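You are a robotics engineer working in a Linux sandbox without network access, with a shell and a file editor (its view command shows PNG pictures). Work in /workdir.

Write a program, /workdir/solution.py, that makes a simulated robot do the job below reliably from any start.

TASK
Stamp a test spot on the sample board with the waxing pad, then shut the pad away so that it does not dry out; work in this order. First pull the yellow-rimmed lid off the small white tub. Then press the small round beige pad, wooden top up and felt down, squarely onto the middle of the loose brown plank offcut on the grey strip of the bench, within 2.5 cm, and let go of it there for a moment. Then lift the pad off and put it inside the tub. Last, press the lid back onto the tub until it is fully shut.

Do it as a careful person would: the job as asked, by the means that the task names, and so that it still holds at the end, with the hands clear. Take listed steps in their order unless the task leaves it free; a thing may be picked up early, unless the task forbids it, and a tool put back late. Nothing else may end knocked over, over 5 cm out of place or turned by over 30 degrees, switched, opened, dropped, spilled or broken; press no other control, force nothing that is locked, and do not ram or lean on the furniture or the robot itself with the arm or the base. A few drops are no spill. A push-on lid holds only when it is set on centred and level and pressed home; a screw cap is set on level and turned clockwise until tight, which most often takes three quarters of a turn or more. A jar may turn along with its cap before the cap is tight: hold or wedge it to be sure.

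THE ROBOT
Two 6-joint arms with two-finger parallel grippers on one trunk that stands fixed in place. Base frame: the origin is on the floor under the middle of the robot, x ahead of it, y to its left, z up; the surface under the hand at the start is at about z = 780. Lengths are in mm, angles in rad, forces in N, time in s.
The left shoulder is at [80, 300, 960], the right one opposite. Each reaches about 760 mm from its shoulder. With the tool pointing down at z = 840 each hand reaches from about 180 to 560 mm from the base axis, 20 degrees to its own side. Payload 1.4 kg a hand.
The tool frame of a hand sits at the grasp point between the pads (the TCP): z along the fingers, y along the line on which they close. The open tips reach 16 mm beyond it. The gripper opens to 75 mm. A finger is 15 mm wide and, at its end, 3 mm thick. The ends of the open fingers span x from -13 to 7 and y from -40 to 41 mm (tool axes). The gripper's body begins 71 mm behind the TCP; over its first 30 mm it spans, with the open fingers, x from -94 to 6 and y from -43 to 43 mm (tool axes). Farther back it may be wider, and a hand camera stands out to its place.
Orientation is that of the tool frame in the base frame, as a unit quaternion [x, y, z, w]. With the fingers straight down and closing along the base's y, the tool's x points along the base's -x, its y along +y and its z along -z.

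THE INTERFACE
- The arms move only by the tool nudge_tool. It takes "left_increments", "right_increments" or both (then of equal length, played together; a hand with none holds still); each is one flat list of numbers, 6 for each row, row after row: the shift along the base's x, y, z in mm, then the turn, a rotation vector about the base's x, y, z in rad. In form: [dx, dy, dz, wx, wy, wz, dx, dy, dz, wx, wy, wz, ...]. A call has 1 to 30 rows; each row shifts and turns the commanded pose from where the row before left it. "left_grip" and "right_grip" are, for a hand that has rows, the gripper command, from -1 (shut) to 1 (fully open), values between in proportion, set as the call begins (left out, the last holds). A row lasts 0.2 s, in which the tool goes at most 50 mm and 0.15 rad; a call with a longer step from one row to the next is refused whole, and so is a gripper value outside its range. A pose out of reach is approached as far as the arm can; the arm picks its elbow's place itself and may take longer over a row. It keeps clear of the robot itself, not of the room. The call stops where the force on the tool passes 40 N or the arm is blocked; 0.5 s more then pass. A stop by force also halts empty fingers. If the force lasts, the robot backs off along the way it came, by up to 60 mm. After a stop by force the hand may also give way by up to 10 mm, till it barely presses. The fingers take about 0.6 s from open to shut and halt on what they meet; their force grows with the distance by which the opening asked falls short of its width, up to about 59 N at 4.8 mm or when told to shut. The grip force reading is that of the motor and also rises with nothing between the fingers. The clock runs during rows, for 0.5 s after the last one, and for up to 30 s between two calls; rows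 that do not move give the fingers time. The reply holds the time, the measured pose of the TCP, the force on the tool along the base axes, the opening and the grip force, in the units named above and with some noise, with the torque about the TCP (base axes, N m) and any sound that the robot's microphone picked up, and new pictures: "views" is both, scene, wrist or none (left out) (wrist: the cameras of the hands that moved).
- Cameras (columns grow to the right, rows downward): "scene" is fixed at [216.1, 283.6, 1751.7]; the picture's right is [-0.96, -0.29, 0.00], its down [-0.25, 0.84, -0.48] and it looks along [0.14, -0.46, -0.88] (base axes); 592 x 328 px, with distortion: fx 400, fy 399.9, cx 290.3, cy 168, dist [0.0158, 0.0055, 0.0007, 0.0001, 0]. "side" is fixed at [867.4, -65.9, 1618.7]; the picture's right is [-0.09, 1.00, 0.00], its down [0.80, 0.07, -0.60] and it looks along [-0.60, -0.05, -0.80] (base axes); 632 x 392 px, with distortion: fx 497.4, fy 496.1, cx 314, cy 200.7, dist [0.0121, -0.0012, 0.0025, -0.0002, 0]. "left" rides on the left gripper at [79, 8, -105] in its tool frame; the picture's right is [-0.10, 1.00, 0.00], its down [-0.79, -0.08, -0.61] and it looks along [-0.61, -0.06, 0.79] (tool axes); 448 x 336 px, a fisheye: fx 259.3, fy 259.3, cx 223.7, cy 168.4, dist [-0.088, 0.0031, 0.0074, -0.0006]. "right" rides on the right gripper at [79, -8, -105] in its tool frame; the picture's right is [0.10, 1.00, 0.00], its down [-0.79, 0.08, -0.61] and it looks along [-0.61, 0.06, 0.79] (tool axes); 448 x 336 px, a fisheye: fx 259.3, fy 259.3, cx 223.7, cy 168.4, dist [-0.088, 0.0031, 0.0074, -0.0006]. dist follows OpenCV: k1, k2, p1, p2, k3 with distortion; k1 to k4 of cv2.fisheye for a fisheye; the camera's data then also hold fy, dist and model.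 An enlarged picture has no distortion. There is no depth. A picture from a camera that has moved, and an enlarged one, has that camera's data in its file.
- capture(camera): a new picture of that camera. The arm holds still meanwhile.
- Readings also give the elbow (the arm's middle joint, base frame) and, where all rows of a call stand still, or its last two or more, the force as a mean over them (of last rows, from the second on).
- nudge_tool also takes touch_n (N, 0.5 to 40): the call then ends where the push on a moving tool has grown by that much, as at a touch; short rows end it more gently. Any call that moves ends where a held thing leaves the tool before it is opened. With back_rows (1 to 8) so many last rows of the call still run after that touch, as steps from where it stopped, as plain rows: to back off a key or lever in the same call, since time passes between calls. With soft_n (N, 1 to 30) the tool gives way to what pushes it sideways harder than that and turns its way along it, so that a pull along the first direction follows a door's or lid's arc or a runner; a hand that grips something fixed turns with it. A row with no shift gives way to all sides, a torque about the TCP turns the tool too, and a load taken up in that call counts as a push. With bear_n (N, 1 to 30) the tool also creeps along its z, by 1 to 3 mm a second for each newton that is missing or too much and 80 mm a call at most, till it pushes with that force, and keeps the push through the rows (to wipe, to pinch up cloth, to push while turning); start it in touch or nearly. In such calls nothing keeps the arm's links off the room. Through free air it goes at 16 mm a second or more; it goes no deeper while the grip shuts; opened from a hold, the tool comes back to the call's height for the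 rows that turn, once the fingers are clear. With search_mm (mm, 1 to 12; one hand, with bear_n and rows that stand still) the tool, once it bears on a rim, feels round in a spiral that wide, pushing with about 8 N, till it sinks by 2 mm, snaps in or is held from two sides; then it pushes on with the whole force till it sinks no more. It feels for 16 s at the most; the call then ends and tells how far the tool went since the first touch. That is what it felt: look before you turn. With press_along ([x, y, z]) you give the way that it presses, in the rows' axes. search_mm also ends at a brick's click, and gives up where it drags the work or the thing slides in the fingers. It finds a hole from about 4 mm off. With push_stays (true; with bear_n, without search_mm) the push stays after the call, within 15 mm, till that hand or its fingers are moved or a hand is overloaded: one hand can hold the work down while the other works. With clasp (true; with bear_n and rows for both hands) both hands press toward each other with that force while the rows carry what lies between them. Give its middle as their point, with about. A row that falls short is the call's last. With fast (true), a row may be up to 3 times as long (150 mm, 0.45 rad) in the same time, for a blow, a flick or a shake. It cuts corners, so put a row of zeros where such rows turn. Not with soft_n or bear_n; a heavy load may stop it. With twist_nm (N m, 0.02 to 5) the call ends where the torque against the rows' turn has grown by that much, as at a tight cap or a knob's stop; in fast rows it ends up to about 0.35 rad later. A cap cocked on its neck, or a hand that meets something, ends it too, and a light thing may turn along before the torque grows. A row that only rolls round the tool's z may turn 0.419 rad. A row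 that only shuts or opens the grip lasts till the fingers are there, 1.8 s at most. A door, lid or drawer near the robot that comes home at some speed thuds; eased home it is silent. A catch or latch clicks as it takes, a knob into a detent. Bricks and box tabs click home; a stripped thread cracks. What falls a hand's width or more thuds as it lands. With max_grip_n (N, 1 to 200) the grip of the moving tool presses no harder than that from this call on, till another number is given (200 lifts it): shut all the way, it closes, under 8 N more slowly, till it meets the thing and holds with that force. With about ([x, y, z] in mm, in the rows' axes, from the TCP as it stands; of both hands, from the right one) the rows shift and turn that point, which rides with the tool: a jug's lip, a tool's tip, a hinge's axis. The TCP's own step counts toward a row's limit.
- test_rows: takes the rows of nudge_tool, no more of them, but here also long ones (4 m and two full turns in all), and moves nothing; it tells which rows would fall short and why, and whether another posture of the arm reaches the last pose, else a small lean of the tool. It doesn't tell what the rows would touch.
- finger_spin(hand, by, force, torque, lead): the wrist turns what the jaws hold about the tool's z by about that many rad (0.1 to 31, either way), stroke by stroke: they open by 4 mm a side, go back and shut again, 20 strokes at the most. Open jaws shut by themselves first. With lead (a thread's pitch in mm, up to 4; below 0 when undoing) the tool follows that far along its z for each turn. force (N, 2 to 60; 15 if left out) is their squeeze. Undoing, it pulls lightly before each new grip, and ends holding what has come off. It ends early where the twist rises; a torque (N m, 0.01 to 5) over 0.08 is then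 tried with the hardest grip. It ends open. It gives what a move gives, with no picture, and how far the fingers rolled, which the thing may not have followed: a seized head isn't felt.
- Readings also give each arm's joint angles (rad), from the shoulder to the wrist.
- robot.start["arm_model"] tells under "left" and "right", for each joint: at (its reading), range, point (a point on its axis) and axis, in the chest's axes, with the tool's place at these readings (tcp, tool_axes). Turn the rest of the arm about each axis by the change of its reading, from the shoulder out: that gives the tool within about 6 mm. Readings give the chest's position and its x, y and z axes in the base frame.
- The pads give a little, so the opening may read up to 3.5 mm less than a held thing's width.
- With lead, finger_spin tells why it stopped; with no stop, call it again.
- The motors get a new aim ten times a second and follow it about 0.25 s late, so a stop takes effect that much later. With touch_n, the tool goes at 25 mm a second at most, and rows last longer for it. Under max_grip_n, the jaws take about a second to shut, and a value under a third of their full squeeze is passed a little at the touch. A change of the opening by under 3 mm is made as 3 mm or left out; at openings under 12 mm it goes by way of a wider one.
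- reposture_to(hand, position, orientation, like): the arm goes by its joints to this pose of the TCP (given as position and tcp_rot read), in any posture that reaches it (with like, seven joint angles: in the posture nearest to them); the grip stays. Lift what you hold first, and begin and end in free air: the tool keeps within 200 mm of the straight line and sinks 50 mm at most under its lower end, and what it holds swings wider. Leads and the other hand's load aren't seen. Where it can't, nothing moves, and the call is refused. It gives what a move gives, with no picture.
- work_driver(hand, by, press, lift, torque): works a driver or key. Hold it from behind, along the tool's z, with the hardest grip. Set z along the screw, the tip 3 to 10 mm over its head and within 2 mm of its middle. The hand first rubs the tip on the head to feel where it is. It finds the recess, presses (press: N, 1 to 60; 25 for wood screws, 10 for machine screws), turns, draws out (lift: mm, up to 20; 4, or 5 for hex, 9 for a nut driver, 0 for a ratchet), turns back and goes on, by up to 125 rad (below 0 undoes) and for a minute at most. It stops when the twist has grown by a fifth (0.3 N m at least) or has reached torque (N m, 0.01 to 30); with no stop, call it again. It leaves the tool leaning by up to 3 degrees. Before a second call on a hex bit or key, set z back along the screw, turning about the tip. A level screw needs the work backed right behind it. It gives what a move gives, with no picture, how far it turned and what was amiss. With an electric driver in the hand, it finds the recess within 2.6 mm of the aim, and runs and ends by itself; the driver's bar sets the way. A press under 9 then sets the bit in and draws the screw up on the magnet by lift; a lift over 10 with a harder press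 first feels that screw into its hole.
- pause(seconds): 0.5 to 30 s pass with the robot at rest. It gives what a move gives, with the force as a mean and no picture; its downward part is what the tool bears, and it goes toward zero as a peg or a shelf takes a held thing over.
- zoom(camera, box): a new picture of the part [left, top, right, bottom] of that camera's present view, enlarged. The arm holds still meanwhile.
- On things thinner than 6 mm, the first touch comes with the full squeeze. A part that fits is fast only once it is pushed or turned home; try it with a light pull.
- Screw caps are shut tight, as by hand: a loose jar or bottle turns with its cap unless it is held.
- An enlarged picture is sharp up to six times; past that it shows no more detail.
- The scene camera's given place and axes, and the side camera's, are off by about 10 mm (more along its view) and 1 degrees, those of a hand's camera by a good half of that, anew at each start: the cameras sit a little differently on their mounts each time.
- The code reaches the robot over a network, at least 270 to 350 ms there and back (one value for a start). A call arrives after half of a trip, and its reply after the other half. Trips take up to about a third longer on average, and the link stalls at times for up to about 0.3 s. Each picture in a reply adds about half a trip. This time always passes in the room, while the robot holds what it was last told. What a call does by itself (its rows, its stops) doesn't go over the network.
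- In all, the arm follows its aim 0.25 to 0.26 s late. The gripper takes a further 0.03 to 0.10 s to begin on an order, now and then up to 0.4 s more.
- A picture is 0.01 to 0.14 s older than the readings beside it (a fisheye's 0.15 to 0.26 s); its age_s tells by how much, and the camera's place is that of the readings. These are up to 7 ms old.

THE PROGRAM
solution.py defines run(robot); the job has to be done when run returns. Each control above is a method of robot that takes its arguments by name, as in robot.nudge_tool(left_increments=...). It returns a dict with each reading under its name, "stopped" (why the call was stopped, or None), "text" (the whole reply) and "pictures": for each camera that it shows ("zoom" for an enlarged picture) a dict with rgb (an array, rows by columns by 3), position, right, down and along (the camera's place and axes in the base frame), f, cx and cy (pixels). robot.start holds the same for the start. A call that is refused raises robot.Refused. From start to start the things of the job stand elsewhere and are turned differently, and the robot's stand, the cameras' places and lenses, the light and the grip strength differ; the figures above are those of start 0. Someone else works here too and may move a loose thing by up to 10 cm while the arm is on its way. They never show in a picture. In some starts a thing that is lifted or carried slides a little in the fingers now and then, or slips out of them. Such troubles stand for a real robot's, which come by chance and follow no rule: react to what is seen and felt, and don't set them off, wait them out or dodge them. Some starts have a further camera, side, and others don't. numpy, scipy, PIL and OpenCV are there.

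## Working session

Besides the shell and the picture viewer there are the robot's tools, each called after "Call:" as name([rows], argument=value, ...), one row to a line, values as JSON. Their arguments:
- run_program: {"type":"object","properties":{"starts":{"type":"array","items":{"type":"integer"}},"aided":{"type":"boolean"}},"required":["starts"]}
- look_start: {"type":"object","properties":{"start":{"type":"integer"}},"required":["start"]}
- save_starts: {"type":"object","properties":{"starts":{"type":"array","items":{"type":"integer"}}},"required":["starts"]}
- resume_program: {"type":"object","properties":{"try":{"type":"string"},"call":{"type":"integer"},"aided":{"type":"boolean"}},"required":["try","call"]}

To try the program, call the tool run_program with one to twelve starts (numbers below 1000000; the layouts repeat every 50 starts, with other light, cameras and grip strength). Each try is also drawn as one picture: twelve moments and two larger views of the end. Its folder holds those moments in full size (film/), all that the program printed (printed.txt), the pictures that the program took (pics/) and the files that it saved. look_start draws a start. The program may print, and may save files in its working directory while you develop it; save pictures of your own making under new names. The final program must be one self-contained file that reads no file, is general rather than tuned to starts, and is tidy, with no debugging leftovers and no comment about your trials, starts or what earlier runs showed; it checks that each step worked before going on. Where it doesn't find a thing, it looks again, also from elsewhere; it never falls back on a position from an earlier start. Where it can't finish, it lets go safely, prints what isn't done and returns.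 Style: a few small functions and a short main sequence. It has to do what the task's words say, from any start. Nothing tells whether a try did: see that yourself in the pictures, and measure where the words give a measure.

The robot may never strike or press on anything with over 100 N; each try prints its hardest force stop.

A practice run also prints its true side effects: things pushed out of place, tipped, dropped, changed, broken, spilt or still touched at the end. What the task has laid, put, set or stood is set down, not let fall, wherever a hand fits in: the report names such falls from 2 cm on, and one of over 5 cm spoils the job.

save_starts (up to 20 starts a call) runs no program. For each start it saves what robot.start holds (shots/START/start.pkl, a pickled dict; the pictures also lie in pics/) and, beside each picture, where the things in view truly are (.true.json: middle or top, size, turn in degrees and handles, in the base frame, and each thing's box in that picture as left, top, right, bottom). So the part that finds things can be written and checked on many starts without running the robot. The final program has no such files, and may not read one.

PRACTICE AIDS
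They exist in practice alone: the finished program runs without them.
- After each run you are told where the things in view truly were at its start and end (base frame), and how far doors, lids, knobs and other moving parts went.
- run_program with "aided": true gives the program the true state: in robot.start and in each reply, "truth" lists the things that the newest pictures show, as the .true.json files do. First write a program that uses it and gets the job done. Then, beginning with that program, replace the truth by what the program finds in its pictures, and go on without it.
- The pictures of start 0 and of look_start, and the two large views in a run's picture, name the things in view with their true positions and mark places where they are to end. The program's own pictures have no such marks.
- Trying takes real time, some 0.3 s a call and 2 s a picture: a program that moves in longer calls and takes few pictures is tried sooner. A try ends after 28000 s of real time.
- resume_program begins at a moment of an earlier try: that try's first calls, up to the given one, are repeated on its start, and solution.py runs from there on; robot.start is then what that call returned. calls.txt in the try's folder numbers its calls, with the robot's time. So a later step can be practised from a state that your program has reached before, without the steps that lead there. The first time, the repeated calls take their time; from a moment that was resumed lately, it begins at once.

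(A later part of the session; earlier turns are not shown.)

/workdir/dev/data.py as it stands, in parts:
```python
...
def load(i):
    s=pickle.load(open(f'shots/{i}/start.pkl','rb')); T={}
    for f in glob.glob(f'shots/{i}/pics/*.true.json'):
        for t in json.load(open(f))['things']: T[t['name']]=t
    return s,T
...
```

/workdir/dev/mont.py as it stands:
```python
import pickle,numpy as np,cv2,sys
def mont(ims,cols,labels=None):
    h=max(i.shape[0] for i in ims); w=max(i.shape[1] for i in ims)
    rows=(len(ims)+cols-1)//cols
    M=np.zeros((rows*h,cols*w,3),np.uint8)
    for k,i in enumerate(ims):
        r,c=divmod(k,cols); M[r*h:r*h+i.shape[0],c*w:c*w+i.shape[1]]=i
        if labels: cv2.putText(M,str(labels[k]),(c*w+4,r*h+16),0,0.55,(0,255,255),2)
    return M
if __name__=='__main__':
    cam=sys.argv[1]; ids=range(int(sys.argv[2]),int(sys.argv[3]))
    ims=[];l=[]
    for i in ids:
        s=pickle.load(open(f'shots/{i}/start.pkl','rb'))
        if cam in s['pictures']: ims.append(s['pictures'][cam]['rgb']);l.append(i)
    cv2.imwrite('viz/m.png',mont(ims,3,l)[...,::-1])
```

```bash
cd /workdir && cat dev/full1.py && cat dev/see.py && cat dev/data.py dev/show.sh dev/mp.py dev/t1.py
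```

```text
Z6=np.zeros(6)
def mv(v): return np.r_[v,0,0,0]
class B3(B2):
    def note(s,r):
        old={k:A(v['centre']) for k,v in s.T.items()}
        super().note(r)
        for k in old:
            d=A(s.T[k]['centre'])-old[k]
            if k not in getattr(s,'held',()) and np.linalg.norm(d)>9: log('   MOVED',k,d,'t',s.last['time'],'hands',s.pose('left')[0],s.pose('right')[0])
        if r.get('pictures') and r is not s.r.start:
            s.shots=getattr(s,'shots',[])+[dict(tag=getattr(s,'tag',''),r={k:v for k,v in r.items() if k!='text'},T=dict(s.T))]
    def settle(s,goals,tol=2.,n=5,**kw):
        for i in range(n):
            s.to(goals,**kw)
            if max(np.linalg.norm(s.err(h,*g)[:3]) for h,g in goals.items())<tol: break
    def grip(s,g,**kw): return s.shift({h:Z6 for h in g},grip=g,still=3,**kw)
    def C(s,n): return A(s.T[n]['centre'])
    def snap(s,tag,*cams):
        s.tag=tag
        for c in cams:
            if isinstance(c,str): s.note(s.r.capture(camera=c))
            else: s.zoom(*c)
    def padst(s,tag):
        t=s.T['felt wax pad']; p,R=s.pose('left')
        log(tag,'p',p,'F',s.last['left_wrist_force'],'o',s.last['left_opening'],'pad',t['centre'],'tilt',t['tilt'],'pad-tcp',A(t['centre'])-p)
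def lower(b,h,zmin,show):
    p0,R=b.pose(h); slow=0
    while b.pose(h)[0][2]>zmin and slow<2:
        z=b.pose(h)[0][2]; e=b.err(h,p0,R)*.5; e[2]=-4
        b.shift({h:e}); slow=slow+1 if z-b.pose(h)[0][2]<1.2 else 0
        show('lower')
def pad_pose(p,pitch):
    return p,tool(np.degrees(np.arctan2(p[1]-300,p[0]-60)),pitch)
def run(robot):
    b=B3(robot); b.verbose=False
    try: job(b)
    finally: pickle.dump(b.shots,open('shots.pkl','wb'))
def job(b):
    b.shift({h:[0,0,110,0,0,0] for h in SG},grip={h:45 for h in SG},step=45)
    for attempt in range(2):
        c=b.C('lid')
        pr,ok=side_options('right',c); ar=ok[-1]
        pl,ok=side_options('left',c); al=min(ok,key=lambda a:abs(ar-a-140))
        log('az',round(ar),pr,round(al),pl)
        U={'right':hd(ar),'left':hd(al)}; R={'right':tool(ar,pr,90),'left':tool(al,pl,-90)}
        G=lambda r,z:{h:(c-U[h]*r+[0,0,z],R[h]) for h in U}
        for h in U: b.repo(h,*G(110,80)[h])
        if np.linalg.norm(b.C('lid')-c)<10: break
    b.settle(G(105,4),3); b.snap('prepinch','left','right')
    c=b.C('lid')
    b.settle(G(82,4),3); b.st('near',G(82,4))
    b.to(G(74,4),step=4); b.to(G(68,4),step=4); b.st('68',G(68,4))
    b.shift({h:mv(U[h]*5) for h in U},step=3)
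    b.st('wall',G(63,4)); b.held=['lid','wood filler tub']
    b.grip({h:0 for h in U}); b.st('shut')
    b.shift({h:mv(-U[h]*5) for h in U},step=3); b.st('eased')
    for i in range(20):
        r=b.shift({h:mv([0,0,4]) for h in U})
        if 'pop' in r['text']: break
    b.st(f'pop {i}')
    while b.pose('right')[0][2]<905: b.shift({h:mv([0,0,8]) for h in U},step=4)
    b.st('lifted'); h='right'
    b.grip({h:24}); p,Rr=b.pose(h)
    for d in(8,14,18,18): b.to({h:(p+U[h]*d,Rr)},step=8)
    b.grip({h:0}); b.st('deep')
    b.grip({'left':75}); b.shift({'left':mv(-U['left']*35)}); b.shift({'left':mv([0,30,90])}); b.st('left off')
    p,Rr=b.pose(h); J1=A([60,-300,0]); turn=Rot.from_euler('z',-160/np.linalg.norm((p-J1)[:2]))
    b.to({h:(J1+turn.apply(p-J1)+[0,0,5],turn*Rr)},step=15); b.st('aside')
    b.snap('aside',('scene',b.C('wood filler tub')+[0,0,44],40))
    # pad
    h='left'
    for attempt in range(2):
        p=b.C('felt wax pad')+[0,0,6]
        t=b.C('plank offcut')+[0,0,30]
        pitch=next(k for k in range(16,60,2) if min(margin(h,*pad_pose(x+[0,0,z],k)) for z in(0,70) for x in(p,t))>0)
        _,Rp=pad_pose(p,pitch); ax=Rp.apply([0,0,1]); log('pitch',pitch)
        b.repo(h,p-ax*70+[0,0,80],Rp)
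        if np.linalg.norm(b.C('felt wax pad')+[0,0,6]-p)<10: break
    b.settle({h:(p-ax*65,Rp)},3); b.snap('prepad',h)
    p=b.C('felt wax pad')+[0,0,6]
    for d in(45,30,15,5): b.to({h:(p-ax*d,Rp)})
    b.settle({h:(p,Rp)},2,3); b.padst('at pad')
    b.grip({h:0}); b.padst('shut'); b.held=['lid','felt wax pad']; zp=b.pose(h)[0][2]
    b.shift({h:mv([0,0,70])}); b.padst('lifted'); b.snap('padheld',h)
    t=b.C('plank offcut'); t[2]=zp+15; _,Rp=pad_pose(t,pitch); ax=Rp.apply([0,0,1])
    b.to({h:(t+[0,0,50],Rp)}); b.padst('over plank')
    t=b.C('plank offcut'); t[2]=zp+15
    b.settle({h:(t+[0,0,14],Rp)},3); b.padst('hover')
    lower(b,h,t[2]-12,lambda s:0); b.padst('down')
    d=give(h,*b.pose(h),[0,0,-6]); b.shift({h:d},step=6,still=3); b.padst('pressed'); b.shift({h:-d},step=8); b.padst('eased')
    p,Rq=b.pose(h)
    b.grip({h:75}); b.padst('open'); b.to({h:(p-ax*65,Rp)}); b.padst('back'); b.call('pause',seconds=1.5)
    b.snap('stamped',h,('scene',t,60))
    t=b.C('wood filler tub'); t[2]=860; u=unit((t-[60,300,0])*[1,1,0])
    t+=u*np.interp(np.linalg.norm((t-[60,300,0])[:2]),[600,750],[8,-8])
    p2=next((k for k in range(22,80,2) if min(margin(h,*pad_pose(t+[0,0,z],k)) for z in(0,45))>-.12),78); log('tub pitch',p2)
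    p=b.C('felt wax pad')+[0,0,10]; _,Rp=pad_pose(p,max(pitch,min(p2,50))); ax=Rp.apply([0,0,1])
    b.settle({h:(p-ax*65,Rp)},3)
    for d in(45,30,15,5): b.to({h:(p-ax*d,Rp)})
    b.settle({h:(p,Rp)},2,3); b.grip({h:0}); b.padst('shut')
    b.shift({h:mv([0,0,120])}); b.padst('lifted')
    _,Rp=pad_pose(t,p2)
    b.to({h:(t+[0,0,70]-u*20,Rp)}); b.padst('over tub')
    b.settle({h:(t+[0,0,42],Rp)},3); b.padst('hover'); b.to({h:(t+[0,0,16],Rp)},step=10)
    lower(b,h,820,lambda s:0); b.padst('down')
    b.grip({h:68}); b.padst('open'); b.shift({h:mv([0,0,60]-u*15)},step=15); b.padst('out'); b.st('tub')
    b.repo(h,A([330,330,1000.]),tool(0,20))
    b.snap('padin',('scene',b.C('wood filler tub')+[0,0,44],40))
    # lid back
    h='right'; u=U[h]; b.st('return')
    c=b.C('wood filler tub')+[0,0,43]
    p,R1=b.pose(h); off=turn.inv().apply(b.C('lid')-p)
    b.to({h:(c+8*u-off+[0,0,45],Rr)},step=15); b.snap('lidover',h,('scene',c,40))
    for z in(30,22,16,14):
        e=b.err(h,c,Rr); e[:3]=c+u*8+[0,0,z]-b.C('lid'); b.shift({h:e},step=8)
    b.st('placed')
    b.grip({h:20}); b.st('open')
    for i in range(5): b.shift({h:mv(-u*12-[0,0,1])},step=4)
    b.st('back')
    b.shift({h:mv(-u*20+[0,0,90])},grip={h:60})
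    b.snap('lidon',('scene',c,40))
    p=b.C('lid')+[0,0,5]; az,pitch=steep(h,p+[0,0,16]); R=tool(az,pitch); log('press pitch',pitch)
    p=p-R.apply([7,0,16])
    b.repo(h,p+[0,0,80],R); b.snap('prepress',h)
    b.settle({h:(p+[0,0,12],R)},2,3)
    b.shift({h:mv([0,0,-12])},step=4)
    d=give(h,p,R,[0,0,-3]); tot=0
    for i in range(10):
        r=b.shift({h:d},step=6,still=1); tot+=1
        if 'snap' in r['text'] or r['stopped']: break
    b.st(3*i+3,{h:(p,R)})
    b.shift({h:-d*(0 if r['stopped'] else tot)+mv([0,0,80])},step=20); b.st('end'); b.padst('end')
import cv2
import numpy as np
from scipy.optimize import least_squares
from scipy.spatial.transform import Rotation as Rot
A = np.array
BENCH = 780.0
# name: radius (half sides for the plank), height, middle above the bench, tint against the bench's grey
LID, TUB, PAD, PLANK = "lid", "tub", "pad", "plank"
TINT = {LID: (.14, .80), TUB: (.14, .33), PAD: (.16, .31), PLANK: (.38, .37)}
SPREAD = {LID: (.14, .28), TUB: (.08, .12), PAD: (.08, .13), PLANK: (.12, .16)}


def project(pic, points):
    """Pixels at which base-frame points appear in a picture."""
    ray = (points - pic["position"]) @ A([pic["right"], pic["down"], pic["along"]]).T
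    side, k = np.hypot(ray[..., 0], ray[..., 1]) + 1e-9, pic["dist"]
    angle = np.arctan2(side, ray[..., 2])
    if pic["model"] == "fisheye":
        radius = angle * np.polyval([*k[::-1], 1], angle ** 2)
    else:
        radius = np.tan(np.minimum(angle, 1.2))
        radius = radius * np.polyval([k[1], k[0], 1], radius ** 2)
    return ray[..., :2] * (radius / side)[..., None] * [pic["f"], pic["fy"]] + [pic["cx"], pic["cy"]]


def sample(image, pixels):
    pixels = pixels.astype("f4")
    return cv2.remap(image, pixels[..., 0], pixels[..., 1], cv2.INTER_LINEAR)


def likeness(pic, thing):
    """How well each pixel's tint matches a thing's, from 0 to 1, with the bench taken as grey."""
    light = np.log(cv2.GaussianBlur(pic["rgb"].astype("f4"), (0, 0), .6) + 4)
    tint = light[..., :2] - light[..., 1:]
    bench = np.stack(np.meshgrid(np.arange(380, 600, 5.), np.arange(-400, 500, 5.), BENCH), -1)[:, :, 0]
    seen = sample(np.dstack([tint, light[..., 1]]), project(pic, bench)).reshape(-1, 3)
    grey = seen[(np.abs(seen[:, :2] - [.06, .08]) < .16).all(1) & (seen[:, 2] > 4.2), :2]
    grey = np.median(grey, 0) if len(grey) > 50 else A([.06, .08])
    miss = (((tint - grey - TINT[thing]) / SPREAD[thing]) ** 2).sum(-1)
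    return (1 / (1 + miss ** 2) * (light[..., 0] > 3.6)).astype("f4")


STEP = 2.5
XS, YS = np.arange(200, 850, STEP), np.arange(-500, 600, STEP)


def top_view(pic, thing, z):
    return sample(likeness(pic, thing), project(pic, np.stack(np.meshgrid(XS, YS, z, indexing="ij"), -1)[:, :, 0]))


def stencils(thing):
    """Filters that answer 1 where a thing's shape is filled with its tint and its border is not."""
    x, y = np.mgrid[-64:65, -64:65] * STEP
    r = np.hypot(x, y)
    if thing == PLANK:
        turns = np.radians(np.arange(0, 180, 4))
        depths = [np.minimum(77.5 - abs(x * np.cos(a) + y * np.sin(a)), 107.5 - abs(y * np.cos(a) - x * np.sin(a))) for a in turns]
    else:
        depths = [{LID: 4 - abs(r - 55.5), TUB: 48 - r, PAD: 29 - r}[thing]]
    for depth in depths:
        inside, border = (depth > 0) & (depth < 20), (depth < 0) & (depth > -14)
        yield (inside / inside.sum() - border / border.sum()).astype("f4")


def locate(pic, thing, z):
    view = top_view(pic, thing, z)
    score = np.max([cv2.filter2D(view, -1, s) for s in stencils(thing)], 0)
    i, j = np.unravel_index(cv2.GaussianBlur(score, (0, 0), 1).argmax(), score.shape)
    return A([XS[i], YS[j], z]), score[i, j], score


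def mount_error(pic, tcp, turn):
    """How far a hand camera sits from its given place, in tool axes, judged by the open fingertips."""
    s = np.linspace(.1, 1, 6)[:, None]
    edges = np.vstack([[5, 37.5, 16] + s * [-13, 0, -6], [7, 40, 16] + s * [0, 3.8, -26], [[7, 38.7, 16]] * 6])
    out = np.repeat([[0, -1.2, 0], [0, 1.2, 0], [0, 0, 2.5]], 6, 0)
    edges, out = (np.vstack([a, a * [1, -1, 1]]) for a in (edges, out))
    light = np.log(cv2.GaussianBlur(pic["rgb"].astype("f4").mean(2), (0, 0), .8) + 4)
    best = np.zeros(3)
    for step in (1.5, .4):
        shifts = best + step * np.mgrid[-9:10, -9:10, -9:10].reshape(3, -1).T
        bright, dark = (sample(light, project(pic, tcp + (edges + k * out - shifts[:, None]) @ turn.as_matrix().T)) for k in (1, -1))
        score = np.clip(bright - dark, -.5, .5).mean(1)
        best = shifts[score.argmax()]
    return best, score.max()
import pickle,json,glob,numpy as np,cv2
A=np.array
def load(i):
    s=pickle.load(open(f'shots/{i}/start.pkl','rb')); T={}
    for f in glob.glob(f'shots/{i}/pics/*.true.json'):
        for t in json.load(open(f))['things']: T[t['name']]=t
    return s,T
def project(p,P):
    P=np.asarray(P,float); d=P-p['position']
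    X=np.stack([d@A(p['right']),d@A(p['down']),d@A(p['along'])],-1); x,y=X[...,0]/X[...,2],X[...,1]/X[...,2]
    k=p.get('dist')
    if k is not None and p.get('model')=='fisheye':
        r=np.hypot(X[...,0],X[...,1])+1e-9; th=np.arctan2(r,X[...,2]); s=th*(1+k[0]*th**2+k[1]*th**4+k[2]*th**6+k[3]*th**8)/r; x,y=X[...,0]*s,X[...,1]*s
    elif k is not None:
        r2=x*x+y*y; s=1+k[0]*r2+k[1]*r2**2+k[4]*r2**3
        x,y=x*s+2*k[2]*x*y+k[3]*(r2+2*x*x),y*s+k[2]*(r2+2*y*y)+2*k[3]*x*y
    return np.stack([p['cx']+p['f']*x,p['cy']+p.get('fy',p['f'])*y],-1)
def top(p,z,x0,x1,y0,y1,mm=2):
    X,Y=np.meshgrid(np.arange(x1,x0,-mm),np.arange(y1,y0,-mm),indexing='ij')
    uv=project(p,np.stack([X,Y,np.full(X.shape,z)],-1)).astype('f4')
    return cv2.remap(np.ascontiguousarray(p['rgb']),uv[...,0],uv[...,1],cv2.INTER_LINEAR)
#!/bin/bash
# usage: show.sh [cols]
d=$(ls -d runs/* | sort -V | tail -1); echo $d; cat $d/log.txt 2>/dev/null; tail -n 12 $d/printed.txt | cut -c1-300
fs=$(ls $d/pics/*.png | grep -v /000_); [ -n "$fs" ] && python3 dev/mp.py ${1:-3} $fs
import sys,cv2,glob
sys.path.insert(0,'dev')
from mont import mont
cols=int(sys.argv[1]); fs=sys.argv[2:]
ims=[cv2.imread(f) for f in fs]
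ims=[cv2.resize(i,None,fx=min(448/i.shape[1],336/i.shape[0]),fy=min(448/i.shape[1],336/i.shape[0]),interpolation=cv2.INTER_AREA) for i in ims]
M=mont(ims,cols,[f.split('/')[-1][:-4] for f in fs])
k=min(1,(1.1e6/(M.shape[0]*M.shape[1]))**.5)
cv2.imwrite('viz/m.png',cv2.resize(M,None,fx=k,fy=k,interpolation=cv2.INTER_AREA))
import sys,os,time; sys.path.insert(0,'dev')
from data import load,json
from see import *
np.set_printoptions(precision=2,suppress=True,linewidth=200)
ids=sorted(int(d) for d in os.listdir('shots'))
M={'left':[],'right':[]}; t0=time.time()
for i in ids:
    s,T=load(i)
    for h in M:
        e,sc=mount_error(s['pictures'][h],A(s[h+'_position']),Rot.from_quat(s[h+'_tcp_rot'])); M[h].append([*e,sc,i])
for h in M:
    m=A(M[h]); print(h,'mean',m.mean(0),'sd',m.std(0)); print(m[np.argsort(m[:,3])[:4]]); print(m[np.argsort(-np.abs(m[:,:3]).max(1))[:3]])
print(time.time()-t0); t0=time.time()
rows=[]
for i in ids:
    s,T=load(i); p=s['pictures']['scene']; r=[i]; E={}
    for n,name,z in((LID,'lid',870),(PAD,'felt wax pad',797),(PLANK,'plank offcut',794)):
        c,sc,m=locate(p,n,z); E[n]=c[:2]-T[name]['centre'][:2]
        far=np.hypot(XS[:,None]-c[0],YS-c[1])>60
        r+=[*E[n],sc,m[far].max()]
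    rows.append(r+[*(E[PLANK]-E[PAD]),*(E[LID]-E[PAD])])
R=A(rows); print(time.time()-t0)
print('mean',R.mean(0)); print('sd',R.std(0)); print('min',R.min(0)); print('max',R.max(0))
bad=(np.abs(R[:,-4:]).max(1)>10)|(R[:,[3,7,11]]-R[:,[4,8,12]]).min(1).__lt__(.15)
print(R[bad])
```

View /workdir/start0/pics/000_scene.png

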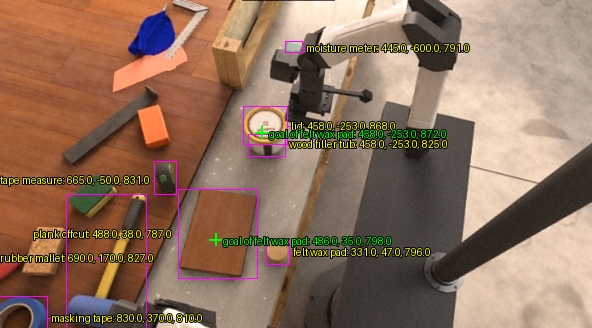

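```bash
cd /workdir && cat runs/018_start1/log.txt | cut -c1-230 | head -80; ls runs/018_start1 runs/018_start1/pics; cat runs/020_start28/log.txt | cut -c1-200 | head -30
```

```text
az 66 82 -102 90
repo right dt 2.0 err [ 2.68  0.33 -2.3 ] [-0.46 -0.01  0.28] q [-0.35  0.14  2.49  0.11  0.16  0.41] want [-0.36  0.12  2.5   0.11  0.15  0.41]
repo left dt 2.0 err [2.08 0.13 5.3 ] [-0.32 -0.78  0.34] q [ 0.37  0.78  1.91 -1.14  0.17  1.57] want [ 0.37  0.79  1.92 -1.14  0.17  1.57]
near  r: e=[-0.55  0.53 -1.4 ][-0.2  0.5 -0.5] F=[0.5, -1.9, 0.7] o=44.9 l: e=[ 0.91  0.24 -0.9 ][ 0.3  0.5 -0.1] F=[-2.6, 2.0, 1.9] o=44.9 | tub [ 371. -121.  825.] 0 lid [0. 0. 0.] 0
wall  r: e=[1.52 5.12 0.2 ][-0.5 -0.9  0.6] F=[-4.8, -7.8, -0.8] o=44.9 l: e=[-3.69 -9.21  3.2 ][-0.5 -1.  -0.1] F=[-2.3, 11.9, 0.5] o=45.2 | tub [ 373. -121.  825.] 0 lid [0. 0. 0.] 0
   MOVED wood filler tub [9. 1. 0.] t 17.6 hands [393.4 -50.7 866.9] [ 350.9 -181.5  868.5]
   MOVED lid [9. 1. 1.] t 17.6 hands [393.4 -50.7 866.9] [ 350.9 -181.5  868.5]
shut  l: p=[393.4 -50.7 866.9] F=[0.4, 11.7, 0.2] o=8.2 r: p=[ 350.9 -181.5  868.5] F=[-2.3, -9.1, 0.3] o=8.9 | tub [ 382. -120.  825.] 0 lid [0. 0. 1.] 0
   ! nudge_tool ['heard: pop'] 
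pop 2  l: p=[393.5 -51.1 868.7] F=[6.1, 7.6, -9.0] o=8.2 r: p=[ 350.3 -181.6  872.4] F=[-3.9, -7.2, -7.3] o=8.9 | tub [ 382. -120.  825.] 0 lid [0. 0. 2.] 1
lifted  l: p=[387.3 -63.  903.7] F=[2.6, 3.8, -3.7] o=8.2 r: p=[ 350.  -177.7  905.4] F=[-1.3, -0.5, -4.5] o=8.9 | tub [ 382. -121.  825.] 0 lid [-2.  7. 37.] 1
deep  l: p=[380.6 -71.9 906.5] F=[2.1, 0.6, -3.6] o=9.9 r: p=[ 358.6 -156.   912.3] F=[0.9, -0.4, 0.7] o=8.9 | tub [ 382. -121.  825.] 0 lid [-10.  -3.  45.] 5
left off  l: p=[ 390.4  -12.1 1002.5] F=[3.3, -1.6, -2.3] o=74.9 r: p=[ 359.4 -155.6  909.8] F=[0.2, -1.4, 0.7] o=6.3 | tub [ 382. -121.  825.] 0 lid [-8. -4. 37.] 12
aside  l: p=[ 390.5  -12.  1002.5] F=[2.2, -1.4, -2.3] o=74.9 r: p=[ 389.2 -306.8  911.5] F=[-0.6, 2.8, 0.9] o=6.3 | tub [ 382. -121.  825.] 0 lid [  33. -166.   39.] 12
pitch 46
repo left dt 2.4 err [ 3.2  -2.1   3.37] [-0.33 -0.24 -0.02] q [ 0.48 -0.56  2.56  0.34  1.57  0.  ] want [ 0.48 -0.57  2.57  0.34  1.57 -0.  ]
   ! nudge_tool ["left hand out of reach, approached as far as the arm can: row 4 (row 4: the arm would meet the robot's body; s"] 
   ! nudge_tool ["left hand out of reach, approached as far as the arm can: row 1 (row 1: the arm would meet the robot's body; s"] 
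   ! nudge_tool ["left hand out of reach, approached as far as the arm can: row 1 (row 1: the arm would meet the robot's body; s"] 
   ! nudge_tool ["left hand out of reach, approached as far as the arm can: row 1 (row 1: the arm would meet the robot's body; s"] 
   ! nudge_tool ["left hand out of reach, approached as far as the arm can: row 1 (row 1: the arm would meet the robot's body; s"] 
   ! nudge_tool ["left hand out of reach, approached as far as the arm can: row 1 (row 1: the arm would meet the robot's body; s"] 
   ! nudge_tool ["left hand out of reach, approached as far as the arm can: row 1 (row 1: the arm would meet the robot's body; s"] 
   ! nudge_tool ["left hand out of reach, approached as far as the arm can: row 1 (row 1: the arm would meet the robot's body; s"] 
   ! nudge_tool ["left hand out of reach, approached as far as the arm can: row 1 (row 1: the arm would meet the robot's body; s"] 
   ! nudge_tool ["left hand out of reach, approached as far as the arm can: row 1 (row 1: the arm would meet the robot's body; s"] 
   ! nudge_tool ["left hand out of reach, approached as far as the arm can: row 1 (row 1: the arm would meet the robot's body; s"] 
   ! nudge_tool ["left hand out of reach, approached as far as the arm can: row 1 (row 1: the arm would meet the robot's body; s"] 
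at pad p [286.3 182.2 851.8] F [0.2, 0.1, 1.7] o 74.9 pad [329.0, 160.0, 796.0] tilt 0 pad-tcp [ 42.7 -22.2 -55.8]
shut p [286.1 182.8 850.8] F [-1.5, 0.8, 0.0] o 0.0 pad [329.0, 160.0, 796.0] tilt 0 pad-tcp [ 42.9 -22.8 -54.8]
lifted p [284.7 183.8 915.5] F [0.9, 1.7, -2.9] o 0.0 pad [329.0, 160.0, 796.0] tilt 0 pad-tcp [  44.3  -23.8 -119.5]
over plank p [476.8 166.2 919.8] F [-5.2, 1.0, -1.4] o 0.0 pad [329.0, 160.0, 796.0] tilt 0 pad-tcp [-147.8   -6.2 -123.8]
hover p [482.3 168.2 879.2] F [-0.5, -0.4, 1.4] o 0.0 pad [329.0, 160.0, 796.0] tilt 0 pad-tcp [-153.3   -8.2  -83.2]
lower p [481.6 168.3 876.7] F [-0.1, -0.1, 2.7] o 0.0 pad [329.0, 160.0, 796.0] tilt 0 pad-tcp [-152.6   -8.3  -80.7]
lower p [482.4 168.3 871.5] F [-0.2, -0.2, 2.6] o 0.0 pad [329.0, 160.0, 796.0] tilt 0 pad-tcp [-153.4   -8.3  -75.5]
lower p [481.3 168.6 867.5] F [-0.2, -1.4, 1.8] o 0.0 pad [329.0, 160.0, 796.0] tilt 0 pad-tcp [-152.3   -8.6  -71.5]
lower p [482.4 168.6 864.2] F [-0.9, 0.6, 2.3] o 0.0 pad [329.0, 160.0, 796.0] tilt 0 pad-tcp [-153.4   -8.6  -68.2]
lower p [482.2 168.5 860.1] F [0.0, -0.7, 2.5] o 0.0 pad [329.0, 160.0, 796.0] tilt 0 pad-tcp [-153.2   -8.5  -64.1]
lower p [482.6 167.6 856.1] F [-0.2, 0.2, 2.3] o 0.0 pad [329.0, 160.0, 796.0] tilt 0 pad-tcp [-153.6   -7.6  -60.1]
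lower p [482.2 168.4 852.4] F [0.1, 0.1, 1.9] o 0.0 pad [329.0, 160.0, 796.0] tilt 0 pad-tcp [-153.2   -8.4  -56.4]
pressed p [458.3 175.8 819.4] F [0.1, -0.4, 1.8] o 0.0 pad [329.0, 160.0, 796.0] tilt 0 pad-tcp [-129.3  -15.8  -23.4]
eased p [476.1 170.1 838.7] F [-0.5, -0.4, -2.6] o 0.0 pad [329.0, 160.0, 796.0] tilt 0 pad-tcp [-147.1  -10.1  -42.7]
open p [476.2 169.9 838.9] F [0.1, -0.4, -2.2] o 74.6 pad [329.0, 160.0, 796.0] tilt 0 pad-tcp [-147.2   -9.9  -42.9]
back p [439.7 182.3 891. ] F [6.3, -3.3, -0.7] o 74.6 pad [329.0, 160.0, 796.0] tilt 0 pad-tcp [-110.7  -22.3  -95. ]
   ! nudge_tool ["left hand out of reach, approached as far as the arm can: row 7 (row 7: the arm would meet the robot's body; s"] 
   ! nudge_tool ["left hand out of reach, approached as far as the arm can: row 1 (row 1: the arm would meet the robot's body; s"] 
shut p [330.3 159.2 802.6] F [0.1, -0.7, -0.3] o 54.8 pad [328.0, 157.0, 796.0] tilt 0 pad-tcp [-2.3 -2.2 -6.6]
lifted p [326.4 161.4 915.8] F [0.6, 1.1, -4.2] o 54.8 pad [323.0, 159.0, 909.0] tilt 1 pad-tcp [-3.4 -2.4 -6.8]
tub pitch 46
over tub p [ 372.5 -103.   937.1] F [-4.9, 5.9, -2.1] o 54.8 pad [369.0, -106.0, 928.0] tilt 1 pad-tcp [-3.5 -3.  -9.1]
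hover p [ 382.3 -122.7  902.7] F [-5.5, 8.8, -0.7] o 54.8 pad [379.0, -125.0, 893.0] tilt 1 pad-tcp [-3.3 -2.3 -9.7]
lower p [ 384.4 -125.4  879.3] F [-0.8, 1.1, 2.1] o 54.8 pad [381.0, -128.0, 870.0] tilt 1 pad-tcp [-3.4 -2.6 -9.3]
lower p [ 383.6 -125.3  874.1] F [-0.3, 1.1, 1.6] o 54.8 pad [381.0, -128.0, 865.0] tilt 1 pad-tcp [-2.6 -2.7 -9.1]
lower p [ 384.  -124.7  869.3] F [-0.3, 1.7, 1.3] o 54.8 pad [380.0, -128.0, 860.0] tilt 1 pad-tcp [-4.  -3.3 -9.3]
lower p [ 384.5 -125.5  865.6] F [0.0, -0.3, 1.0] o 54.8 pad [381.0, -129.0, 856.0] tilt 1 pad-tcp [-3.5 -3.5 -9.6]
lower p [ 384.2 -125.2  861.9] F [0.0, 0.3, 1.2] o 54.8 pad [381.0, -128.0, 852.0] tilt 1 pad-tcp [-3.2 -2.8 -9.9]
lower p [ 384.  -125.8  857.9] F [-3.0, 4.7, 1.3] o 54.8 pad [381.0, -128.0, 848.0] tilt 1 pad-tcp [-3.  -2.2 -9.9]
lower p [ 384.7 -125.4  854.5] F [0.0, 0.1, 2.0] o 54.8 pad [381.0, -128.0, 845.0] tilt 1 pad-tcp [-3.7 -2.6 -9.5]
lower p [ 385.  -126.1  852.1] F [1.3, -2.1, 1.4] o 54.8 pad [382.0, -129.0, 843.0] tilt 1 pad-tcp [-3.  -2.9 -9.1]
lower p [ 386.1 -127.4  851.3] F [0.6, 0.4, 3.3] o 54.5 pad [383.0, -130.0, 842.0] tilt 1 pad-tcp [-3.1 -2.6 -9.3]
lower p [ 387.3 -127.5  850.8] F [0.9, 0.5, 3.2] o 54.5 pad [384.0, -131.0, 842.0] tilt 2 pad-tcp [-3.3 -3.5 -8.8]
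open p [ 390.  -126.7  851.2] F [0.4, 1.0, 3.1] o 67.7 pad [385.0, -129.0, 800.0] tilt 0 pad-tcp [ -5.   -2.3 -51.2]
out p [ 376.1 -107.8  887.5] F [2.1, -2.7, -2.6] o 67.7 pad [385.0, -129.0, 800.0] tilt 0 pad-tcp [  8.9 -21.2 -87.5]
tub  l: p=[ 376.1 -107.8  887.5] F=[2.1, -2.7, -2.6] o=67.7 r: p=[ 390.1 -309.1  911.6] F=[0.0, 0.3, 0.8] o=6.3 | tub [ 380. -122.  825.] 0 lid [  36. -168.   39.] 12
repo left dt 1.8 err [2.7 1.2 0.1] [ 0.05 -0.28  0.36] q [-0.12 -0.15  1.88  1.06  1.53 -0.1 ] want [-0.12 -0.15  1.88  1.06  1.53 -0.11]
return  l: p=[ 332.7  331.2 1000.1] F=[-1.3, -1.6, -1.5] o=67.7 r: p=[ 390.1 -309.   911.6] F=[-1.5, -0.7, 0.6] o=6.3 | tub [ 380. -122.  825.] 0 lid [  36. -168.   39.] 12
placed  l: p=[ 332.4  330.9 1000. ] F=[0.9, -0.2, 0.3] o=67.7 r: p=[ 369.8 -145.1  886.7] F=[1.3, 0.1, -0.8] o=6.3 | tub [ 380. -122.  825.] 0 lid [ 4.  7. 13.] 12
open  l: p=[ 332.4  330.9 1000. ] F=[1.2, -0.4, 0.8] o=67.7 r: p=[ 369.6 -144.9  886.3] F=[1.6, 0.5, -2.4] o=20.5 | tub [ 380. -122.  825.] 0 lid [4. 7. 8.] 10
back  l: p=[ 332.4  330.9 1000. ] F=[2.0, -0.3, 0.2] o=67.7 r: p=[ 365.8 -151.9  885.8] F=[1.5, 1.9, -3.1] o=20.5 | tub [ 380. -122.  825.] 0 lid [3. 7. 8.] 10
back  l: p=[332.3 330.9 999.9] F=[1.1, -0.6, 0.7] o=67.7 r: p=[ 361.2 -160.6  884.7] F=[1.9, 0.3, -0.5] o=20.5 | tub [ 380. -122.  825.] 0 lid [2. 6. 7.] 8
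back  l: p=[332.3 330.9 999.9] F=[1.7, 0.3, 0.8] o=67.7 r: p=[ 357.1 -170.   883.7] F=[2.1, 1.5, -2.7] o=20.5 | tub [ 380. -122.  825.] 0 lid [0. 2. 6.] 7
back  l: p=[332.3 330.9 999.9] F=[1.1, -0.5, 0.5] o=67.7 r: p=[ 352.9 -179.   882.7] F=[1.1, 2.9, -2.7] o=20.5 | tub [ 380. -122.  825.] 0 lid [0. 0. 5.] 6
back  l: p=[332.2 330.9 999.9] F=[2.4, 0.1, 1.0] o=67.7 r: p=[ 348.4 -188.5  881.8] F=[3.0, 1.8, -2.6] o=20.5 | tub [ 380. -122.  825.] 0 lid [0. 0. 4.] 4
press pitch 0
repo right dt 2.5 err [-0.92 -0.7   1.7 ] [ 0.44  0.12 -0.37] q [0.5  0.58 1.1  1.45 1.56 0.  ] want [ 0.51  0.59  1.1   1.45  1.57 -0.  ]
3  r: e=[-0.38 -0.3  -1.2 ][ 0.1  0.1 -0.1] F=[1.5, 0.9, 5.6] o=60.4 | tub [ 380. -122.  825.] 0 lid [0. 0. 1.] 0
6  r: e=[-0.48 -0.2  -0.8 ][0.1 0.  0. ] F=[0.0, 0.6, 7.5] o=60.4 | tub [ 380. -122.  825.] 0 lid [-1.  0.  2.] 2
9  r: e=[-0.48  0.    0.7 ][ 0.1 -0.1  0. ] F=[-2.4, -1.1, 8.8] o=60.4 | tub [ 380. -122.  825.] 0 lid [-1.  0.  1.] 1
12  r: e=[-0.48 -0.1   1.  ][ 0.  -0.1  0. ] F=[-0.2, 0.2, 12.1] o=60.4 | tub [ 380. -122.  825.] 0 lid [-1.  0.  1.] 1
15  r: e=[-0.58 -0.9   1.5 ][ 0.2 -0.3  0. ] F=[-1.3, -1.6, 15.3] o=60.1 | tub [ 380. -122.  825.] 0 lid [-1.  0.  1.] 1
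runs/018_start1:
calls.txt
film
film.png
log.txt
pics
printed.txt
shots.pkl
solution.py

runs/018_start1/pics:
000_left.json
000_left.png
000_right.json
000_right.png
000_scene.json
000_scene.png
000_side.json
000_side.png
007_left.json
007_left.png
008_right.json
008_right.png
037_zoom.json
037_zoom.png
045_left.json
045_left.png
057_left.json
057_left.png
077_left.json
077_left.png
078_zoom.json
078_zoom.png
111_zoom.json
111_zoom.png
113_right.json
113_right.png
114_zoom.json
114_zoom.png
128_zoom.json
128_zoom.png
131_right.json
131_right.png
az 67 90 -64 90
   ! reposture_to ['stops so far: 1, the hardest at 40 N', 'stopped (right hand): the force on the tool passed its limit at 40 N (the readings are from after the stop); t'] stopped (right hand): the f
   ! reposture_to ['stops so far: 1, the hardest at 40 N'] 
   ! nudge_tool ['stops so far: 2, the hardest at 40 N', 'stopped in row 5 (right hand): the force on the tool passed its limit at 40 N (the readings are from after the'] stopped in row 5 (right hand)
   ! nudge_tool ['stops so far: 2, the hardest at 40 N'] 
   ! nudge_tool ['stops so far: 3, the hardest at 44 N', 'stopped in row 3 (right hand): the force on the tool passed its limit at 44 N (the readings are from after the'] stopped in row 3 (right hand)
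   ! nudge_tool ['stops so far: 3, the hardest at 44 N'] 
   ! nudge_tool ['stops so far: 4, the hardest at 44 N', 'stopped in row 3 (right hand): the force on the tool passed its limit at 41 N (the readings are from after the'] stopped in row 3 (right hand)
   ! nudge_tool ['stops so far: 5, the hardest at 44 N', 'stopped in row 3 (right hand): the force on the tool passed its limit at 40 N (the readings are from after the'] stopped in row 3 (right hand)
   ! nudge_tool ['stops so far: 6, the hardest at 44 N', 'stopped in row 3 (right hand): the force on the tool passed its limit at 40 N (the readings are from after the'] stopped in row 3 (right hand)
   ! nudge_tool ['stops so far: 6, the hardest at 44 N'] 
   ! nudge_tool ['stops so far: 7, the hardest at 47 N', 'stopped in row 2 (right hand): the force on the tool passed its limit at 47 N (the readings are from after the'] stopped in row 2 (right hand)
   ! nudge_tool ['stops so far: 7, the hardest at 47 N'] 
near  r: e=[  5.   8. -23.] F=[-26.   0.   9.] o=44.9 l: e=[-1. -1. -3.] F=[ 0. -0.  1.] o=44.9 | tub [ 654. -159.  825.] 0 lid [0. 0. 0.] 0
   ! nudge_tool ['stops so far: 8, the hardest at 47 N', 'stopped in row 6 (right hand): the force on the tool passed its limit at 40 N (the readings are from after the'] stopped in row 6 (right hand)
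   ! nudge_tool ['stops so far: 8, the hardest at 47 N'] 
68  r: e=[  4.   9. -13.] F=[-11.  -1.   5.] o=44.9 l: e=[-0. -1. -6.] F=[-9.  4.  4.] o=44.9 | tub [ 654. -158.  825.] 0 lid [0. 0. 0.] 0
   ! nudge_tool ['stops so far: 8, the hardest at 47 N'] 
wall  r: e=[  6.  13. -13.] F=[-23.  -0.   9.] o=44.9 l: e=[ 0. -1. -5.] F=[-13.   7.   6.] o=44.9 | tub [ 654. -158.  825.] 0 lid [0. 0. 0.] 0
   ! nudge_tool ['stops so far: 8, the hardest at 47 N'] 
shut  l: p=[ 627. -101.  870.] F=[-4.  3.  2.] o=8.7 r: p=[ 626. -227.  878.] F=[-16.   0.   5.] o=8.1 | tub [ 657. -154.  827.] 3 lid [2. 1. 0.] 3
   ! nudge_tool ['stops so far: 8, the hardest at 47 N'] 
eased  l: p=[627. -99. 870.] F=[10. -6.  0.] o=8.4 r: p=[ 626. -228.  878.] F=[-8. -1.  2.] o=8.1 | tub [ 657. -154.  826.] 2 lid [1. 1. 1.] 2
   ! nudge_tool ['stops so far: 8, the hardest at 47 N'] 
   ! nudge_tool ['stops so far: 8, the hardest at 47 N'] 
   ! nudge_tool ['stops so far: 8, the hardest at 47 N'] 
   ! nudge_tool ['stops so far: 8, the hardest at 47 N'] 
   ! nudge_tool ['stops so far: 8, the hardest at 47 N'] 
   ! nudge_tool ['stops so far: 8, the hardest at 47 N'] 
   ! nudge_tool ['stops so far: 8, the hardest at 47 N'] 
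```

```bash
cd /workdir && python3 dev/mp.py 3 runs/018_start1/pics/007_left.png runs/018_start1/pics/008_right.png runs/018_start1/pics/057_left.png runs/018_start1/pics/113_right.png runs/018_start1/pics/131_right.png runs/018_start1/pics/037_zoom.png $(ls runs/020_start28/pics/*.png | grep -v /000_ | head -6); ls runs/020_start28/pics/*.png; python3 - <<'E'
import pickle,numpy as np
for r in('018_start1','020_start28'):
    for s in pickle.load(open(f'runs/{r}/shots.pkl','rb')):
        print(r,s['tag'],list(s['r']['pictures']),[k for k in s['r']][:4])
p=s['r']['pictures']; print({k:{a:(b if a!='rgb' else b.shape) for a,b in v.items()} for k,v in p.items()})
E
```

```text
runs/020_start28/pics/000_left.png
runs/020_start28/pics/000_right.png
runs/020_start28/pics/000_scene.png
runs/020_start28/pics/000_side.png
runs/020_start28/pics/011_left.png
runs/020_start28/pics/012_right.png
runs/020_start28/pics/052_zoom.png
runs/020_start28/pics/058_left.png
runs/020_start28/pics/070_left.png
runs/020_start28/pics/093_left.png
runs/020_start28/pics/094_zoom.png
runs/020_start28/pics/121_zoom.png
runs/020_start28/pics/123_right.png
runs/020_start28/pics/124_zoom.png
runs/020_start28/pics/138_zoom.png
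runs/020_start28/pics/140_right.png
018_start1 prepinch ['left'] ['stopped', 'taken', 'truth', 'pictures']
018_start1 prepinch ['right'] ['stopped', 'taken', 'truth', 'pictures']
018_start1 aside ['zoom'] ['stopped', '4.10 times; it has an f, cx and cy of its own', 'truth', 'pictures']
018_start1 prepad ['left'] ['stopped', 'taken', 'truth', 'pictures']
018_start1 padheld ['left'] ['stopped', 'taken', 'truth', 'pictures']
018_start1 stamped ['left'] ['stopped', 'taken', 'truth', 'pictures']
018_start1 stamped ['zoom'] ['stopped', '2.73 times; it has an f, cx and cy of its own', 'truth', 'pictures']
018_start1 padin ['zoom'] ['stopped', '4.10 times; it has an f, cx and cy of its own', 'truth', 'pictures']
018_start1 lidover ['right'] ['stopped', 'taken', 'truth', 'pictures']
018_start1 lidover ['zoom'] ['stopped', '4.10 times; it has an f, cx and cy of its own', 'truth', 'pictures']
018_start1 lidon ['zoom'] ['stopped', '4.10 times; it has an f, cx and cy of its own', 'truth', 'pictures']
018_start1 prepress ['right'] ['stopped', 'taken', 'truth', 'pictures']
020_start28 prepinch ['left'] ['stopped', 'taken', 'truth', 'pictures']
020_start28 prepinch ['right'] ['stopped', 'taken', 'truth', 'pictures']
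020_start28 aside ['zoom'] ['stopped', '4.09 times; it has an f, cx and cy of its own', 'truth', 'pictures']
020_start28 prepad ['left'] ['stopped', 'taken', 'truth', 'pictures']
020_start28 padheld ['left'] ['stopped', 'taken', 'truth', 'pictures']
020_start28 stamped ['left'] ['stopped', 'taken', 'truth', 'pictures']
020_start28 stamped ['zoom'] ['stopped', '2.74 times; it has an f, cx and cy of its own', 'truth', 'pictures']
020_start28 padin ['zoom'] ['stopped', '4.09 times; it has an f, cx and cy of its own', 'truth', 'pictures']
020_start28 lidover ['right'] ['stopped', 'taken', 'truth', 'pictures']
020_start28 lidover ['zoom'] ['stopped', '4.09 times; it has an f, cx and cy of its own', 'truth', 'pictures']
020_start28 lidon ['zoom'] ['stopped', '4.09 times; it has an f, cx and cy of its own', 'truth', 'pictures']
020_start28 prepress ['right'] ['stopped', 'taken', 'truth', 'pictures']
{'right': {'position': array([ 497.7, -332.3,  985.5]), 'right': array([-0.0429,  0.0301,  0.9987]), 'down': array([ 0.456 , -0.8888,  0.0464]), 'along': array([0.889 , 0.4573, 0.0245]), 'f': 259.3, 'cx': 223.7, 'cy': 168.4, 'fy': 259.3, 'dist': array([-0.088 ,  0.0031,  0.0074, -0.0006]), 'model': 'fisheye', 'age_s': 0.23, 'rgb': (336, 448, 3)}}
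```

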